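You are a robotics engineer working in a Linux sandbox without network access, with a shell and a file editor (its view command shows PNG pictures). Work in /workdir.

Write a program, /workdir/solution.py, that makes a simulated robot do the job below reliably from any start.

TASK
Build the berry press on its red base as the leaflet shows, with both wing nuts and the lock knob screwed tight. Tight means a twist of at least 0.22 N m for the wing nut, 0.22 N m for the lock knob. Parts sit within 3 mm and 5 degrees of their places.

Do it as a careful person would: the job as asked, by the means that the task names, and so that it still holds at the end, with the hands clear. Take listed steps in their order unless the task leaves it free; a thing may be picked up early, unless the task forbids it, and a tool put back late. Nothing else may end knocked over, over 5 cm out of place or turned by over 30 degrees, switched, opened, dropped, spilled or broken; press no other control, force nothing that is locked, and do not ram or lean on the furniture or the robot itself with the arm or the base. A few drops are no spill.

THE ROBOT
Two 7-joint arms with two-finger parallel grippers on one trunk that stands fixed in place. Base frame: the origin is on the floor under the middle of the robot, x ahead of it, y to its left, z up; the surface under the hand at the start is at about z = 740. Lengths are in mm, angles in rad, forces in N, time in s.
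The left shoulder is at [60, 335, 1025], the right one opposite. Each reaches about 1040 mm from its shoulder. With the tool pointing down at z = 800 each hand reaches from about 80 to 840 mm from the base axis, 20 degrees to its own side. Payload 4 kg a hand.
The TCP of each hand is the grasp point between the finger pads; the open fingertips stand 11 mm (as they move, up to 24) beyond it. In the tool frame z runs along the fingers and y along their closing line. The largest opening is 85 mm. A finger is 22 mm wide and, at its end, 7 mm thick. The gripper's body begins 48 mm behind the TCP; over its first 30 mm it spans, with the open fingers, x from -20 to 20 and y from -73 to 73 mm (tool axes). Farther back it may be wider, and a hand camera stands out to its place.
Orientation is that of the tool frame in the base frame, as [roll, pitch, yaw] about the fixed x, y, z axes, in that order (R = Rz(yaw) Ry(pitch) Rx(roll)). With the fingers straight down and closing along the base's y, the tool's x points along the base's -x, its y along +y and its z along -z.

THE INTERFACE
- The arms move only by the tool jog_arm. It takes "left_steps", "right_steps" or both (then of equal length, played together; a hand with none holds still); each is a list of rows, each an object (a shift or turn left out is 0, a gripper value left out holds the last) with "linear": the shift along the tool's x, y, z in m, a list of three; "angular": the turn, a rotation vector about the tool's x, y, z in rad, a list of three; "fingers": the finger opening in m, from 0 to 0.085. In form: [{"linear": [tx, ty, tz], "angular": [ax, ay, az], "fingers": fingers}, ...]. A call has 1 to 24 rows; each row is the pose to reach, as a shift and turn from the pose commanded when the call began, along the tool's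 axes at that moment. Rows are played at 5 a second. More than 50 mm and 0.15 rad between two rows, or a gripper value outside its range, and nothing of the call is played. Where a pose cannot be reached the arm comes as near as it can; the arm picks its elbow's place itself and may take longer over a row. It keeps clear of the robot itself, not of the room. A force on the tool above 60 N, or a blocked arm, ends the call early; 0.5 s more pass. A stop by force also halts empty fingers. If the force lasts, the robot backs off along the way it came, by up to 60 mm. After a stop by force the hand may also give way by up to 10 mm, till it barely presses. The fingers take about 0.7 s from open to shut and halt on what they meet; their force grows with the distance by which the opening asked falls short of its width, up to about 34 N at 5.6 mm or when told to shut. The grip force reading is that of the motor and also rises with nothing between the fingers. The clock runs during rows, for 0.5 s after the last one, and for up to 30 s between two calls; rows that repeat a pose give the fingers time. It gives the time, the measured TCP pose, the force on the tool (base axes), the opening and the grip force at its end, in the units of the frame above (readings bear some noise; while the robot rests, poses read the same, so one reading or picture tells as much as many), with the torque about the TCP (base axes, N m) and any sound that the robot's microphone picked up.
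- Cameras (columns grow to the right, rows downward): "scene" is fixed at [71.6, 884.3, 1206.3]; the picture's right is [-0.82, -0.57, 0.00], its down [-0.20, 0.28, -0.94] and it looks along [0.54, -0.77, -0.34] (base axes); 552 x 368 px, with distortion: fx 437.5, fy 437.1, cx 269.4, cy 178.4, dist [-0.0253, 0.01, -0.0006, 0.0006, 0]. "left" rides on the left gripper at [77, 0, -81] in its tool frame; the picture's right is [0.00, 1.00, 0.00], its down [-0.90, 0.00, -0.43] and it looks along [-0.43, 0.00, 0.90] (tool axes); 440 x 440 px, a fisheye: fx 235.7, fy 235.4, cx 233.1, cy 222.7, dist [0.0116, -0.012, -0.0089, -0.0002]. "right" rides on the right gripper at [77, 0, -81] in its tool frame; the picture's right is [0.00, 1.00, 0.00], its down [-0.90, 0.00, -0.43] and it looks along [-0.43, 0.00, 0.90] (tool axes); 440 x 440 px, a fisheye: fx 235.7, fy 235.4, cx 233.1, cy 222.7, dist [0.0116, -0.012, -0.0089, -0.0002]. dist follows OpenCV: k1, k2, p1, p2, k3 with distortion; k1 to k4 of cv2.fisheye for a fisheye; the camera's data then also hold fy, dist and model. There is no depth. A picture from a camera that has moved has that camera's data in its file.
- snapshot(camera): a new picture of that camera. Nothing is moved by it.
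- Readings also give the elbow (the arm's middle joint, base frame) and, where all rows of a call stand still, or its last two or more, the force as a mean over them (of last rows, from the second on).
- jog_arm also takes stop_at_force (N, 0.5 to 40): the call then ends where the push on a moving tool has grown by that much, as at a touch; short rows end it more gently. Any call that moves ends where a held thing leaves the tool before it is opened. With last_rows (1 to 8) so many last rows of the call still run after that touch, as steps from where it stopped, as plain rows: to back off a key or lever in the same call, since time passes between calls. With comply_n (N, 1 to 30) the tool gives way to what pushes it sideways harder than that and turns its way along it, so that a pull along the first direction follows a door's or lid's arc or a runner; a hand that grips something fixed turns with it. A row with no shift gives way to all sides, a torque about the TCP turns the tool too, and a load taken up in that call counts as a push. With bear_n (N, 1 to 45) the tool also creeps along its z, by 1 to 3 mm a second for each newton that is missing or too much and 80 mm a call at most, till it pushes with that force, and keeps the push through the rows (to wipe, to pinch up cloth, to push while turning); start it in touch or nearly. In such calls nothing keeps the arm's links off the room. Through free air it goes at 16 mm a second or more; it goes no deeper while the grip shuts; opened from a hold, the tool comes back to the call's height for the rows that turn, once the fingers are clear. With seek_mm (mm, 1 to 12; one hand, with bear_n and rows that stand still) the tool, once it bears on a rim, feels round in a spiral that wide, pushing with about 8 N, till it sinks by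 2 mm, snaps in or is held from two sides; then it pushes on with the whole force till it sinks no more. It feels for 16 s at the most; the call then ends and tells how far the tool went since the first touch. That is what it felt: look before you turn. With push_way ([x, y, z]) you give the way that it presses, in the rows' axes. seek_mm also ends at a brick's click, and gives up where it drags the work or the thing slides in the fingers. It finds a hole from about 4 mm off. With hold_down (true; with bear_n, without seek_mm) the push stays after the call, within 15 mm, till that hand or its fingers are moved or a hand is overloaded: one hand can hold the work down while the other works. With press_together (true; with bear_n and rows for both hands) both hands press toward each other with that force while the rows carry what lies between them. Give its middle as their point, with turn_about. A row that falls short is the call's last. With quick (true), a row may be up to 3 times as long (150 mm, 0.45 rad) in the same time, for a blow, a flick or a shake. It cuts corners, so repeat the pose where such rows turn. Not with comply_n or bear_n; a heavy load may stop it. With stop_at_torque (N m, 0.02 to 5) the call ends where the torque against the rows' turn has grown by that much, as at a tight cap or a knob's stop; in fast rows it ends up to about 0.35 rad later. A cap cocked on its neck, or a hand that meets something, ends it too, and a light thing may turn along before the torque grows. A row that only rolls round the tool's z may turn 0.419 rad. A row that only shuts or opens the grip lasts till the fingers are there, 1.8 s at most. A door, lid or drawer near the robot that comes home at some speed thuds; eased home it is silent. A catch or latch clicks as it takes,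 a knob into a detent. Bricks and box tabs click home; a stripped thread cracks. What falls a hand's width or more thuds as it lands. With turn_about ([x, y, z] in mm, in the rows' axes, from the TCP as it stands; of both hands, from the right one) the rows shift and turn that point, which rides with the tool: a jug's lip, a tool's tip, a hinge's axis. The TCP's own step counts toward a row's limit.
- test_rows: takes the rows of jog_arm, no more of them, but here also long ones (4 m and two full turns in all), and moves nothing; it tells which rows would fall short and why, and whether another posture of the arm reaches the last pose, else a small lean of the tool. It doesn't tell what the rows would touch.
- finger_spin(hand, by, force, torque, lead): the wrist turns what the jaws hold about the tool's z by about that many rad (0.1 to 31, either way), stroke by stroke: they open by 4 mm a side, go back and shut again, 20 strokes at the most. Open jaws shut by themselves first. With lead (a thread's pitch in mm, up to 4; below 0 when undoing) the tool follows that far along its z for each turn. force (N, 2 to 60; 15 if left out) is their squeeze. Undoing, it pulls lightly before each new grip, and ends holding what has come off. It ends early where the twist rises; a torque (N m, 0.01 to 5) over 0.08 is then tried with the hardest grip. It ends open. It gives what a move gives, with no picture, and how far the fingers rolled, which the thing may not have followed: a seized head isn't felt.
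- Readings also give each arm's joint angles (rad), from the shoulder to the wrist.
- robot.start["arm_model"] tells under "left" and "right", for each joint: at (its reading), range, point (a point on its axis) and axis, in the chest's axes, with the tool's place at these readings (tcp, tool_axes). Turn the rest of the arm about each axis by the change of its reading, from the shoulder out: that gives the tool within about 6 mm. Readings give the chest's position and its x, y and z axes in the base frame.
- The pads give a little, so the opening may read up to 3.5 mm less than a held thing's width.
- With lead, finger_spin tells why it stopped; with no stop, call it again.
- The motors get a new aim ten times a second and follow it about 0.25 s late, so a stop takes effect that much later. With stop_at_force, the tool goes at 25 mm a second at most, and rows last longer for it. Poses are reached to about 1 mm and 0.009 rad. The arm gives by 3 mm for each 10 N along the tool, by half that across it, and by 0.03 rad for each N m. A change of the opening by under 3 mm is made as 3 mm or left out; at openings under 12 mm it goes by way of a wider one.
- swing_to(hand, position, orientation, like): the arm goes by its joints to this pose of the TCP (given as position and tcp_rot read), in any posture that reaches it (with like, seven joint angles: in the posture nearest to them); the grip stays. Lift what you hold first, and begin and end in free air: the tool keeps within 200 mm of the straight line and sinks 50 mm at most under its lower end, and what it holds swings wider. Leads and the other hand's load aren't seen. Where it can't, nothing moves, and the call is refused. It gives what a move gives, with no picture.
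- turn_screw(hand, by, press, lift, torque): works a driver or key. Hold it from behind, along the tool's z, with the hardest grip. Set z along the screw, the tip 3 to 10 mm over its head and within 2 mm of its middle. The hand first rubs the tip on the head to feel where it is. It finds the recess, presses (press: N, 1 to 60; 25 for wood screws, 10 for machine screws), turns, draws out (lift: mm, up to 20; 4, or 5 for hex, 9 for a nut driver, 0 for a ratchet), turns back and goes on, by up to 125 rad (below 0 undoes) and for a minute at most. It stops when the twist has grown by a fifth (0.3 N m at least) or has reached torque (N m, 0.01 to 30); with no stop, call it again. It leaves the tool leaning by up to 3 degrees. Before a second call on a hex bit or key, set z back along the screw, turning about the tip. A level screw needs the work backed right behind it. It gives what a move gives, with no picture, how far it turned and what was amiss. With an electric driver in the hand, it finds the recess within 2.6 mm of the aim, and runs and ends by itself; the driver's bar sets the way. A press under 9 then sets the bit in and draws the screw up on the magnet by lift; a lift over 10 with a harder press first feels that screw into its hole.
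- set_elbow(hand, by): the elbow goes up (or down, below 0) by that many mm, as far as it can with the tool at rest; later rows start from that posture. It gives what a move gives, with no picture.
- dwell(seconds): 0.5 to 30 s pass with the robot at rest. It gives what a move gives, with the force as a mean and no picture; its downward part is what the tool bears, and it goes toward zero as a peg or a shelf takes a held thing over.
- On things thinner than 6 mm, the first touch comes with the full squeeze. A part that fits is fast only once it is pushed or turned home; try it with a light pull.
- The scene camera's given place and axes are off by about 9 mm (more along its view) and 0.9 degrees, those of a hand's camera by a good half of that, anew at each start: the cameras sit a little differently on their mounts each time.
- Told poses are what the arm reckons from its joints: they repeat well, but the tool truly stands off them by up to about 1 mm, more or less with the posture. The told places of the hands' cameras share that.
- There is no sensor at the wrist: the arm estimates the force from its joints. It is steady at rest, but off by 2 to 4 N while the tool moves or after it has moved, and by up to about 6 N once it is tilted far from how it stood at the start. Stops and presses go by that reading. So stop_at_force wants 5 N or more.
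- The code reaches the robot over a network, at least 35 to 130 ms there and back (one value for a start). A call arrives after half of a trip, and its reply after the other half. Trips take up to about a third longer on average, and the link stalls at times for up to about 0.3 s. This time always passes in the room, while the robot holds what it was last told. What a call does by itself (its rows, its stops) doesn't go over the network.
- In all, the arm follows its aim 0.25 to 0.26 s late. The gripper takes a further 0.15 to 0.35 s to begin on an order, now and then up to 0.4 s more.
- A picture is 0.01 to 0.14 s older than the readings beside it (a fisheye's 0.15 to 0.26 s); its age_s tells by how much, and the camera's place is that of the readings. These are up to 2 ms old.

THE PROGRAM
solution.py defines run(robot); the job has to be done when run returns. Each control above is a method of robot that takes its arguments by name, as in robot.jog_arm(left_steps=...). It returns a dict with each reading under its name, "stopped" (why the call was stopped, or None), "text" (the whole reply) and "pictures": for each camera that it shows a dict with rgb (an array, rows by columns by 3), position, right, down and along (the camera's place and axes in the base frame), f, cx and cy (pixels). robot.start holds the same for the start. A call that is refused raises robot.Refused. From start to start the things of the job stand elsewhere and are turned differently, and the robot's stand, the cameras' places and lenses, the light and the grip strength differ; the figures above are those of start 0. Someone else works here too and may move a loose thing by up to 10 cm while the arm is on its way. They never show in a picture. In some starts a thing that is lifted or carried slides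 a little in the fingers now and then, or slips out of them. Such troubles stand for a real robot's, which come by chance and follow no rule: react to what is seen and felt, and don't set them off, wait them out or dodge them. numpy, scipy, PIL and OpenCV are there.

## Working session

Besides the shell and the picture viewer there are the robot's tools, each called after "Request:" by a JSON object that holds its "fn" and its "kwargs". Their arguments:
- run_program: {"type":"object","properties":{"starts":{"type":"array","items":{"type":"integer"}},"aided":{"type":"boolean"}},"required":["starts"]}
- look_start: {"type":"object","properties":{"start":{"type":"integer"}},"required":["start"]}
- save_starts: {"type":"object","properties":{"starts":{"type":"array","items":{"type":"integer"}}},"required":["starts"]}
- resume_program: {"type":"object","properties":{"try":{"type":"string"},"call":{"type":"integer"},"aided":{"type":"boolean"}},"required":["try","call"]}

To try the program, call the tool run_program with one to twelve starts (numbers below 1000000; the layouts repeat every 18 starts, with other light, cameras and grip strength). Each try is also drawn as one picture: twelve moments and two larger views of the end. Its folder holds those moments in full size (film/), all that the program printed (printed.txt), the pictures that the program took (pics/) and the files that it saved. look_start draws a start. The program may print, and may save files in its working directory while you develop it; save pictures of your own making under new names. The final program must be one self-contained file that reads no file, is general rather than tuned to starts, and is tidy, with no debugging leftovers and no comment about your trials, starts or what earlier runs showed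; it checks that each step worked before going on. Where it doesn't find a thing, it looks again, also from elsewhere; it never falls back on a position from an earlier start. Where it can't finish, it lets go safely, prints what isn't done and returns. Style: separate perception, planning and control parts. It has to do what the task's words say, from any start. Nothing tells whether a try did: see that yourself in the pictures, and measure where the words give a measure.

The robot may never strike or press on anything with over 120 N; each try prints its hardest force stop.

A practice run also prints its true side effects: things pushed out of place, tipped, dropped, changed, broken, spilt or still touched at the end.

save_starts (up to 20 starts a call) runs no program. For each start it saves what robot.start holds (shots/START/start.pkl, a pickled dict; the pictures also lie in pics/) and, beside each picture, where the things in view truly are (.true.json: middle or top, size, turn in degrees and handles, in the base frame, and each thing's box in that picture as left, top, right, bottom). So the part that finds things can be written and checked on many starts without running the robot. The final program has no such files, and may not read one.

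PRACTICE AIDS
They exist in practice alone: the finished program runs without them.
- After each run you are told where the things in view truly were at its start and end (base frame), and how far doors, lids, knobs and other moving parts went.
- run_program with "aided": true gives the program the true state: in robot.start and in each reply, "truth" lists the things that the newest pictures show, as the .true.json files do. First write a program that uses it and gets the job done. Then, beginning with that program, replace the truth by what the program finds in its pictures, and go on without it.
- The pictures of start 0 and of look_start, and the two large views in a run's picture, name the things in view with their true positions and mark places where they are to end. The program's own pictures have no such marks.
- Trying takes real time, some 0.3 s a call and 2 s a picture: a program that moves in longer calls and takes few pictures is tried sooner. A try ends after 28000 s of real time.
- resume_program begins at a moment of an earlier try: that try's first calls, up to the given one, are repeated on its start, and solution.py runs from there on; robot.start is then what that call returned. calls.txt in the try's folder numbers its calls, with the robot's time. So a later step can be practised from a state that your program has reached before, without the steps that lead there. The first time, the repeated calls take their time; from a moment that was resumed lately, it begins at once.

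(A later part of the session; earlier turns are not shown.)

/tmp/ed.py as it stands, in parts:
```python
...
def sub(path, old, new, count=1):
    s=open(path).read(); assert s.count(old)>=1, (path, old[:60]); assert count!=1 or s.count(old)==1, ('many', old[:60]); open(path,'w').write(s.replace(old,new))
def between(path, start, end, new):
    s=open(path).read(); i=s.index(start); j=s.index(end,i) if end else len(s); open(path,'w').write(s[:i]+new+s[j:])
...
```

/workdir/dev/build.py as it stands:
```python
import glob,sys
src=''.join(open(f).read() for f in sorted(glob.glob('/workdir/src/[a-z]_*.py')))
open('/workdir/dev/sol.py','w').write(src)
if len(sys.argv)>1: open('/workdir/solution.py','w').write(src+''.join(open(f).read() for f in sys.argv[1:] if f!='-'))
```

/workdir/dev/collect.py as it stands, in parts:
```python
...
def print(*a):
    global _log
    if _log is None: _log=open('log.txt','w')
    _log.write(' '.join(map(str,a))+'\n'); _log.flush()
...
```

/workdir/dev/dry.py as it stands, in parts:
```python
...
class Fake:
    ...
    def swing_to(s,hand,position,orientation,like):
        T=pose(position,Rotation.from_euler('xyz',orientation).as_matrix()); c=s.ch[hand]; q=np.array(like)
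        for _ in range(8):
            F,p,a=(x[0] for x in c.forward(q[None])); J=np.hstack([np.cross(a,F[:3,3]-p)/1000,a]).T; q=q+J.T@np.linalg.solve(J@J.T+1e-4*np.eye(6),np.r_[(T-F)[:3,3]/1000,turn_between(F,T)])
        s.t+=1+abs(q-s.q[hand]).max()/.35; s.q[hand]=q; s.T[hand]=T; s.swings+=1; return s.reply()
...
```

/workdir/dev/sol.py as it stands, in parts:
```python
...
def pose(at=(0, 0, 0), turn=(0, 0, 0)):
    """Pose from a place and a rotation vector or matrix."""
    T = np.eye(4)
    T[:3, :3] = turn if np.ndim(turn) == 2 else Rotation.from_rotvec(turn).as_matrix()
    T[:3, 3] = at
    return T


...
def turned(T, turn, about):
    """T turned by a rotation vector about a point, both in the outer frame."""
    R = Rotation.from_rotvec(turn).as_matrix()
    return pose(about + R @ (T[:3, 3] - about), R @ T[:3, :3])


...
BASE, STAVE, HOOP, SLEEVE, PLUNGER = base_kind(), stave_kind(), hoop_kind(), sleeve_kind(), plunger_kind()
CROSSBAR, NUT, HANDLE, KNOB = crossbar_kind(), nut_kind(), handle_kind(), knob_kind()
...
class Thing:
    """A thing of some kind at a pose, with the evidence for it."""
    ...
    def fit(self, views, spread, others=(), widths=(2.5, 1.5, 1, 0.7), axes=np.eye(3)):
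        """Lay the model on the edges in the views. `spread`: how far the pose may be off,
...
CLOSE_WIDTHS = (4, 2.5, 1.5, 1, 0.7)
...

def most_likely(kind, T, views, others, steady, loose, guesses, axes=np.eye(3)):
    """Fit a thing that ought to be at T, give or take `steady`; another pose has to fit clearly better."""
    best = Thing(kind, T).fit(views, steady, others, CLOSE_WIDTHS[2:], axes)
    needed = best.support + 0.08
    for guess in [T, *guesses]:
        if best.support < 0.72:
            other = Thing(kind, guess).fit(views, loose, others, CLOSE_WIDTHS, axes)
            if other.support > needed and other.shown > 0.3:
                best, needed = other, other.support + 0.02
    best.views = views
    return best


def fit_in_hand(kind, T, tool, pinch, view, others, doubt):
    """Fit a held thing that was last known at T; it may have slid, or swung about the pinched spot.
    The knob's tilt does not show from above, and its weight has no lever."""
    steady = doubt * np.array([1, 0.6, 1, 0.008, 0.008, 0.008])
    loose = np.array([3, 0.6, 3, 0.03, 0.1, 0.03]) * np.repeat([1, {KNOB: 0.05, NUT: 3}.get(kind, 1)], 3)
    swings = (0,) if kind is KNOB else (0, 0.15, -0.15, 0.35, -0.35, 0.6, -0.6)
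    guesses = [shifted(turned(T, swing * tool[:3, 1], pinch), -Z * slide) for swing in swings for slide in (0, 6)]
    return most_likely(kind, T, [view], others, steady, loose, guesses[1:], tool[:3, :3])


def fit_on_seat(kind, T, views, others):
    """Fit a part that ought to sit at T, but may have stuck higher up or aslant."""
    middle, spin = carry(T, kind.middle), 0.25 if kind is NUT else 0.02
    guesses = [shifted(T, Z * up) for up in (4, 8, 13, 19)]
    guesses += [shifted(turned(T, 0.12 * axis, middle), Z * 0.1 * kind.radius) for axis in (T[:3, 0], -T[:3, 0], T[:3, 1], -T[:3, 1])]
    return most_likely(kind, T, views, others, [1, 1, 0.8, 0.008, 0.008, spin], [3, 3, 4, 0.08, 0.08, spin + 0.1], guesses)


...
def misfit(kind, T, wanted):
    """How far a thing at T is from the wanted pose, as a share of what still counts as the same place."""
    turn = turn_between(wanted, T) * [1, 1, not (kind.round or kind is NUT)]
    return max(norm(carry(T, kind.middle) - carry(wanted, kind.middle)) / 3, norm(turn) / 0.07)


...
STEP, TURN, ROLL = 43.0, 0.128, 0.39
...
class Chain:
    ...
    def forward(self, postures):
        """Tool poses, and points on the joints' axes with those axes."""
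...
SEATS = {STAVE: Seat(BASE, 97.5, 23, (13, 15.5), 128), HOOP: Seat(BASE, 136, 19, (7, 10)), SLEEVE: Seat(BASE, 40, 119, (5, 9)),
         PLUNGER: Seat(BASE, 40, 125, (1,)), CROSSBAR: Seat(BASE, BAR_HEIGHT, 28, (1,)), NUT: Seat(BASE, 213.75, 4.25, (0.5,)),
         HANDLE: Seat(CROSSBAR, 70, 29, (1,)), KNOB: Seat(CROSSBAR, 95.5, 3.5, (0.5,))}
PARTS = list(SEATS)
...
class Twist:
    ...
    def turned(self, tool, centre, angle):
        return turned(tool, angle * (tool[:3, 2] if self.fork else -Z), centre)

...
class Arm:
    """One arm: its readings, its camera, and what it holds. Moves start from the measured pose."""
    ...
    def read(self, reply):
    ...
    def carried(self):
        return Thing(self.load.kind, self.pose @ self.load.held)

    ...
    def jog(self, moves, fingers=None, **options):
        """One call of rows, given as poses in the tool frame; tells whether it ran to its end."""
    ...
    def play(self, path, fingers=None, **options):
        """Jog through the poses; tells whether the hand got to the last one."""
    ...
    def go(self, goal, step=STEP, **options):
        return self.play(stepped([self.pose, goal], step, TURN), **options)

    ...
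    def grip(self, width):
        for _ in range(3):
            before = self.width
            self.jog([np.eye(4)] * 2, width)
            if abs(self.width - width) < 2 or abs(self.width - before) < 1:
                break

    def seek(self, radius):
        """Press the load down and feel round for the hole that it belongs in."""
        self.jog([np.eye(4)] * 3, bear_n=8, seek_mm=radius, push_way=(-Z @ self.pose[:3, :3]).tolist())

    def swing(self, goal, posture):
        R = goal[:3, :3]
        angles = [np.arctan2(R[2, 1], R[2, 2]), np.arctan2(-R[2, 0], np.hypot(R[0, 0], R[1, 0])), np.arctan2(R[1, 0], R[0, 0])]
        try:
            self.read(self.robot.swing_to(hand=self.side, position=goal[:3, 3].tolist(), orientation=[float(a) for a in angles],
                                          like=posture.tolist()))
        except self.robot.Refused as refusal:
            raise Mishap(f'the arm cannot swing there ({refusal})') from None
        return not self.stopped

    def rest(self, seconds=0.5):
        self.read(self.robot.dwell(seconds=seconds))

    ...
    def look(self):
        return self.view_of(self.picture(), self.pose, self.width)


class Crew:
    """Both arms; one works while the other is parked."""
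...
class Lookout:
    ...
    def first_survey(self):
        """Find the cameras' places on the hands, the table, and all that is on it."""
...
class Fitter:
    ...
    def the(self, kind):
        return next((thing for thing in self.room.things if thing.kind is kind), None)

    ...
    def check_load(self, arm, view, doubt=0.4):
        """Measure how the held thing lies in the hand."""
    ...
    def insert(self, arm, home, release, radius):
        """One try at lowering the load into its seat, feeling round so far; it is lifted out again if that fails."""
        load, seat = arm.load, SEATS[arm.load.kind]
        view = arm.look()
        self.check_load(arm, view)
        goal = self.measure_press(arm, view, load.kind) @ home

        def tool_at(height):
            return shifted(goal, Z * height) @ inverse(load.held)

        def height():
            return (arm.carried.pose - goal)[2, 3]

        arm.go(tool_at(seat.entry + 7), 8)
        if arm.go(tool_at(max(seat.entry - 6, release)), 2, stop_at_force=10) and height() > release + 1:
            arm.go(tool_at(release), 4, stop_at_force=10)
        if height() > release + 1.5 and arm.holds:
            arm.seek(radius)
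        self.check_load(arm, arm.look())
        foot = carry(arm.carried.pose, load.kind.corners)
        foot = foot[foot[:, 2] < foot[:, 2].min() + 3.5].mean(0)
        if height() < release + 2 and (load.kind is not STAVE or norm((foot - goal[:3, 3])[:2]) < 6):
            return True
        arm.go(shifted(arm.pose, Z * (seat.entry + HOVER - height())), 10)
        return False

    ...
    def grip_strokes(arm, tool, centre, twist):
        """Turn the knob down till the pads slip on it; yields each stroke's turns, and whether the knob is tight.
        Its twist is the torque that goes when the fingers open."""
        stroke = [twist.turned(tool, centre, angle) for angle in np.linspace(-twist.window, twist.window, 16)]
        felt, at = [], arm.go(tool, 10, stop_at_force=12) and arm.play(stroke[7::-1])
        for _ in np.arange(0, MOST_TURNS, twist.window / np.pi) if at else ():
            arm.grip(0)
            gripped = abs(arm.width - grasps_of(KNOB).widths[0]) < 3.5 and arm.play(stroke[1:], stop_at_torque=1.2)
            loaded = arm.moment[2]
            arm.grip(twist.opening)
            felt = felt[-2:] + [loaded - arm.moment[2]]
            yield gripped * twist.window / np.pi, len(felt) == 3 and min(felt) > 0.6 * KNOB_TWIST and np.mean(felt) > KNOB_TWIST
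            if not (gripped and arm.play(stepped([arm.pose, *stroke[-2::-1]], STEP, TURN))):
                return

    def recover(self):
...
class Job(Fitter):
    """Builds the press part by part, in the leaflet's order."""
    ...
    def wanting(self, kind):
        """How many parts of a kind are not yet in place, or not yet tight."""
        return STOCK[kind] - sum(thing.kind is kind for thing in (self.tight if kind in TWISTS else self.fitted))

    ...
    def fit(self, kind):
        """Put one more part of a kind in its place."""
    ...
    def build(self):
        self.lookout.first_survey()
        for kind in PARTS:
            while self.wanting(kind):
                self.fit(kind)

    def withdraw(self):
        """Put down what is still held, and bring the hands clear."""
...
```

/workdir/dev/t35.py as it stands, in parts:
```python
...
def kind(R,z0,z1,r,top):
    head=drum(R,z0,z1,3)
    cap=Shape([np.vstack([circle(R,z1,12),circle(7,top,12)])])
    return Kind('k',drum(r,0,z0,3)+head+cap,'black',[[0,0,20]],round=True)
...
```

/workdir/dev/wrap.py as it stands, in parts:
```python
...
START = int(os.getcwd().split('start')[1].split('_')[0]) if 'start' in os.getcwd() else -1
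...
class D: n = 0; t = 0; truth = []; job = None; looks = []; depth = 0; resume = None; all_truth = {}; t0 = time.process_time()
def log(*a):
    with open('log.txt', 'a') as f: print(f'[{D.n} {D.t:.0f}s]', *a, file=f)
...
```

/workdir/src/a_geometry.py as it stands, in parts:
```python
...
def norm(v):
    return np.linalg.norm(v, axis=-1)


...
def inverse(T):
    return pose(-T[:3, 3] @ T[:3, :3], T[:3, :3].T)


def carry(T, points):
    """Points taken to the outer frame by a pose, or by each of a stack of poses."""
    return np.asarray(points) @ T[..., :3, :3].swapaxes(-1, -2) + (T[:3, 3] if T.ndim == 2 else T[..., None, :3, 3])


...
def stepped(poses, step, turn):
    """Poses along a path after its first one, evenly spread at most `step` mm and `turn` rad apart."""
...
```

View /workdir/view/a.png

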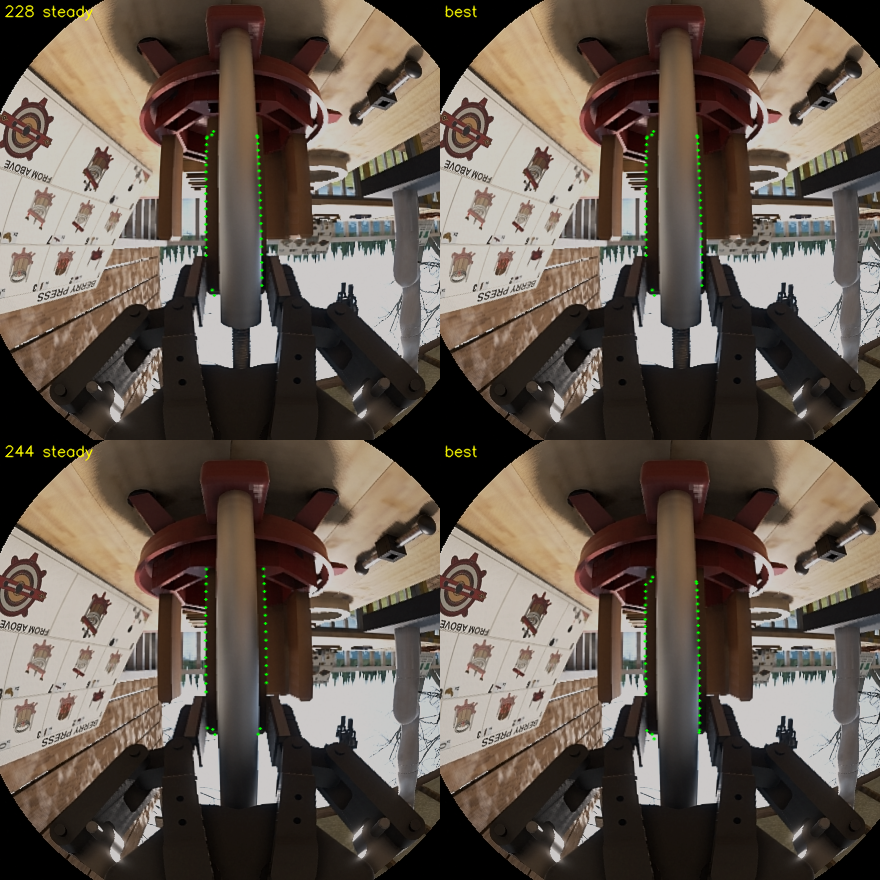

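```bash
cd /workdir/dev; cp -r ../src /tmp/src_v3; cat > /tmp/e1.py <<'EOF'
from ed import *
sub(C,'''def most_likely(kind, T, views, others, steady, loose, guesses, axes=np.eye(3)):
    """Fit a thing that ought to be at T, give or take `steady`; another pose has to fit clearly better."""
    best = Thing(kind, T).fit(views, steady, others, CLOSE_WIDTHS[2:], axes)
    needed = best.support + 0.08
    for guess in [T, *guesses]:
        if best.support < 0.72:
            other = Thing(kind, guess).fit(views, loose, others, CLOSE_WIDTHS, axes)
            if other.support > needed and other.shown > 0.3:
                best, needed = other, other.support + 0.02
''','''def most_likely(kind, T, views, others, steady, loose, guesses, axes=np.eye(3), pinch=None):
    """Fit a thing that ought to be at T, give or take `steady`. Another pose has to fit clearly better,
    the more so the farther it takes the thing from where it is pinched."""
    best = Thing(kind, T).fit(views, steady, others, CLOSE_WIDTHS[2:], axes)
    needed = best.support + 0.08
    for guess in [T, *guesses]:
        if best.support < 0.72:
            other = Thing(kind, guess).fit(views, loose, others, CLOSE_WIDTHS, axes)
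            slid = 0 if pinch is None else norm(carry(other.pose @ inverse(T), pinch) - pinch)
            merit = other.support - 0.012 * max(slid - 5, 0)
            if merit > needed and other.shown > 0.3:
                best, needed = other, merit + 0.02
''')
sub(C,"guesses[1:], tool[:3, :3])","guesses[1:], tool[:3, :3], pinch)")
sub(C,'''    return max(norm(carry(T, kind.middle) - carry(wanted, kind.middle)) / 3, norm(turn) / 0.07)''',
'''    return max(norm((carry(T, kind.middle) - carry(wanted, kind.middle)) / [5.5, 5.5, 2.8]), norm(turn) / 0.07)''')
sub(C,'''    """How far a thing at T is from the wanted pose, as a share of what still counts as the same place."""''',
'''    """How far a part at T is from its seat, as a share of what counts as seated. The seat holds it
    sideways once it is down, so its height tells most."""''')
between(E,'    def swing(self, goal, posture):','    def rest(self','''    def swing(self, goal, posture, halvings=3):
        """Go to a pose by the joints, in shorter legs where that is refused; tells whether the hand got there."""
        R = goal[:3, :3]
        angles = [np.arctan2(R[2, 1], R[2, 2]), np.arctan2(-R[2, 0], np.hypot(R[0, 0], R[1, 0])), np.arctan2(R[1, 0], R[0, 0])]
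        try:
            self.read(self.robot.swing_to(hand=self.side, position=goal[:3, 3].tolist(), orientation=[float(a) for a in angles],
                                          like=posture.tolist()))
        except self.robot.Refused as refusal:
            self.stopped, half = str(refusal), (self.posture + posture) / 2
            legs = (self.chain.forward(half[None])[0][0], half), (goal, posture)
            return halvings > 0 and all(self.swing(*leg, halvings - 1) for leg in legs)
        return not self.stopped

''')
sub(F,'''        felt, at = [], arm.go(tool, 10, stop_at_force=12) and arm.play(stroke[7::-1])
''','''        felt, at = [], arm.go(tool, 10, stop_at_force=12) and arm.play(stroke[7::-1])
''')
sub(F,'''< 3.5 and arm.play(stroke[1:], stop_at_torque=1.2)''','''< 3.5 and arm.jog(inverse(stroke[0]) @ stroke[1:], stop_at_torque=1.2)''')
sub(F,'''            if not (gripped and arm.play(stepped([arm.pose, *stroke[-2::-1]], STEP, TURN))):
                return
''','''            if not (gripped and arm.jog(inverse(stroke[-1]) @ stroke[-2::-1])):
                return
            if norm((arm.pose - stroke[0])[:3, 3]) > 1.5:
                arm.go(stroke[0])
''')
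sub(F,'''            arm.seek(radius)
        self.check_load(arm, arm.look())
''','''            arm.seek(radius)
        view = arm.look()
        if not arm.holds and height() < seat.entry + 3:  # it has left the fingers in the mouth of its seat
            return True
        self.check_load(arm, view)
''')
EOF
python3 /tmp/e1.py; cat ed.py; grep -n "def stepped" -A10 ../src/a_geometry.py; grep -n "def inverse" -A8 ../src/a_geometry.py; grep -n "misfit" ../src/*.py
```

```text
import re
def sub(path, old, new, count=1):
    s=open(path).read(); assert s.count(old)>=1, (path, old[:60]); assert count!=1 or s.count(old)==1, ('many', old[:60]); open(path,'w').write(s.replace(old,new))
def between(path, start, end, new):
    s=open(path).read(); i=s.index(start); j=s.index(end,i) if end else len(s); open(path,'w').write(s[:i]+new+s[j:])
A,B,C,P,E,F=['/workdir/src/'+n for n in ('a_geometry.py','b_models.py','c_perception.py','d_planning.py','e_control.py','f_job.py')]
82:def stepped(poses, step, turn):
83-    """Poses along a path after its first one, evenly spread at most `step` mm and `turn` rad apart."""
84-    poses = np.array(poses)
85-    places, turns = poses[:, :3, 3], Rotation.from_matrix(poses[:, :3, :3])
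86-    legs = np.maximum(norm(np.diff(places, axis=0)) / step, (turns[1:] * turns[:-1].inv()).magnitude() / turn)
87-    spent = np.r_[0, np.cumsum(legs + 1e-6)]
88-    at = np.linspace(0, spent[-1], int(spent[-1]) + 2)[1:]
89-    path = np.tile(np.eye(4), (len(at), 1, 1))
90-    path[:, :3, :3] = Slerp(spent, turns)(at).as_matrix()
91-    path[:, :3, 3] = np.column_stack([np.interp(at, spent, axis) for axis in places.T])
92-    return path
47:def inverse(T):
48-    return pose(-T[:3, 3] @ T[:3, :3], T[:3, :3].T)
49-
50-
51-def carry(T, points):
52-    """Points taken to the outer frame by a pose, or by each of a stack of poses."""
53-    return np.asarray(points) @ T[..., :3, :3].swapaxes(-1, -2) + (T[:3, 3] if T.ndim == 2 else T[..., None, :3, 3])
54-
55-
../src/c_perception.py:619:def misfit(kind, T, wanted):
../src/f_job.py:222:            if fresh.support > 0.42 and misfit(thing.kind, fresh.pose, thing.pose) < 1:
```

```bash
cd /workdir/dev; cat > /tmp/e2.py <<'EOF'
from ed import *
sub(F,'''        view = arm.look()
        if not arm.holds and height() < seat.entry + 3:  # it has left the fingers in the mouth of its seat
            return True
        self.check_load(arm, view)
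''','''        view = arm.look()
        if not arm.holds:
            return True
        self.check_load(arm, view)
''')
sub(F,'''        """One try at lowering the load into its seat, feeling round so far; it is lifted out again if that fails."""
        load, seat = arm.load, SEATS[arm.load.kind]
        view = arm.look()
''','''        """One try at lowering the load into its seat, feeling round so far; it is lifted out again if that fails.
        Tells whether the hand is done with it: it is down, or it has slipped out and may have dropped in."""
        load, seat = arm.load, SEATS[arm.load.kind]
        view = arm.look()
        if not arm.holds:
            return True
''')
sub(C,'''    return most_likely(kind, T, views, others, [1, 1, 0.8''','''    guesses += [T @ pose(turn=Z * k * np.pi / 8) for k in range(1, 8) if kind is NUT]
    return most_likely(kind, T, views, others, [1, 1, 0.8''')
EOF
python3 /tmp/e2.py
cat > x3.py <<'EOF'


# dev: drop things on purpose (starts 2000..2999) to test the recovery
import random as _random
_rnd = _random.Random(START); _play = Arm.play; _follow = Crew.follow
class _S: armed = False; count = collections.Counter()
def _new_follow(s, arm, *a, **k):
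    kind = arm.load and arm.load.kind
    _S.armed = bool(2000 <= START < 3000 and kind and _S.count[kind] < (3 if kind is STAVE else 1) and _rnd.random() < (0.35 if kind is STAVE else 0.9))
    try: return _follow(s, arm, *a, **k)
    finally: _S.armed = False
def _new_play(s, path, fingers=None, **o):
    if not _S.armed or len(path) < 6: return _play(s, path, fingers, **o)
    _S.armed = False
    base = D.job.the(BASE).pose[:3, 3]
    ok = [k for k in range(1, min(len(path) - 2, 10)) if norm((carry(path[k + 1] @ s.load.held, s.load.kind.middle) - base)[:2]) > 90 + s.load.kind.radius]
    if not ok: return _play(s, path, fingers, **o)
    _S.count[s.load.kind] += 1
    k = _rnd.choice(ok); _play(s, path[:k]); log(f'DROP {s.load.kind.name} at {s.carried.middle}')
    _play(s, path[k:k + 1], s.load.opening + 6); s.rest(0.5); s.grip(0); s.stopped = 'dropped'
    return False
Crew.follow, Arm.play = _new_follow, _new_play
if 2000 <= START < 3000:
    Job.screw = lambda s, thing: s.tight.append(thing)
    def plan(job):
        job.lookout.first_survey()
        for kind in [STAVE, HOOP] if START % 3 == 0 else PARTS[2:]:
            try:
                while job.wanting(kind): job.fit(kind)
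            except Stuck as e:
                log('STUCK', e); print('STUCK', e)
                if kind in (CROSSBAR, STAVE): return
                job.withdraw()
EOF
cat > x5.py <<'EOF'


if START in (3009, 3013, 3007):
    _gs = Job.grip_strokes
    def grip_strokes(arm, tool, centre, twist):
        for turns, tight in _gs(arm, tool, centre, twist):
            if tight:
                for torque in (0.22, 0.3, 0.4, 0.5, 0.7):
                    r = arm.robot.finger_spin(hand=arm.side, by=1.2, force=60, torque=torque); arm.read(r)
                    log('SPIN', torque, r.get('stopped'), [l[:200] for l in r['text'].splitlines() if not l.startswith(('left', 'right', 'chest', 'time_s'))])
                    arm.go(tool, fingers=40)
                for rep in range(2):
                    arm.go(twist.turned(tool, centre, -0.5)); arm.grip(0); M = [arm.moment[2]]; W = []
                    for k in range(18):
                        arm.jog([inverse(tool) @ twist.turned(tool, centre, 0.06)] * 2); M.append(arm.moment[2]); W.append(arm.width)
                    arm.grip(40); log('STEPS', np.round(np.array(M) * 100), 'open', arm.moment[2], W)
            yield turns, tight
    Job.grip_strokes = staticmethod(grip_strokes)
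    def plan(job):
        PARTS[:] = [CROSSBAR, HANDLE, KNOB]
        job.build()
EOF
cd ..; python3 dev/build.py dev/wrap.py dev/x3.py dev/x5.py; python3 -c "import solution"
```

```text
(no output)
```

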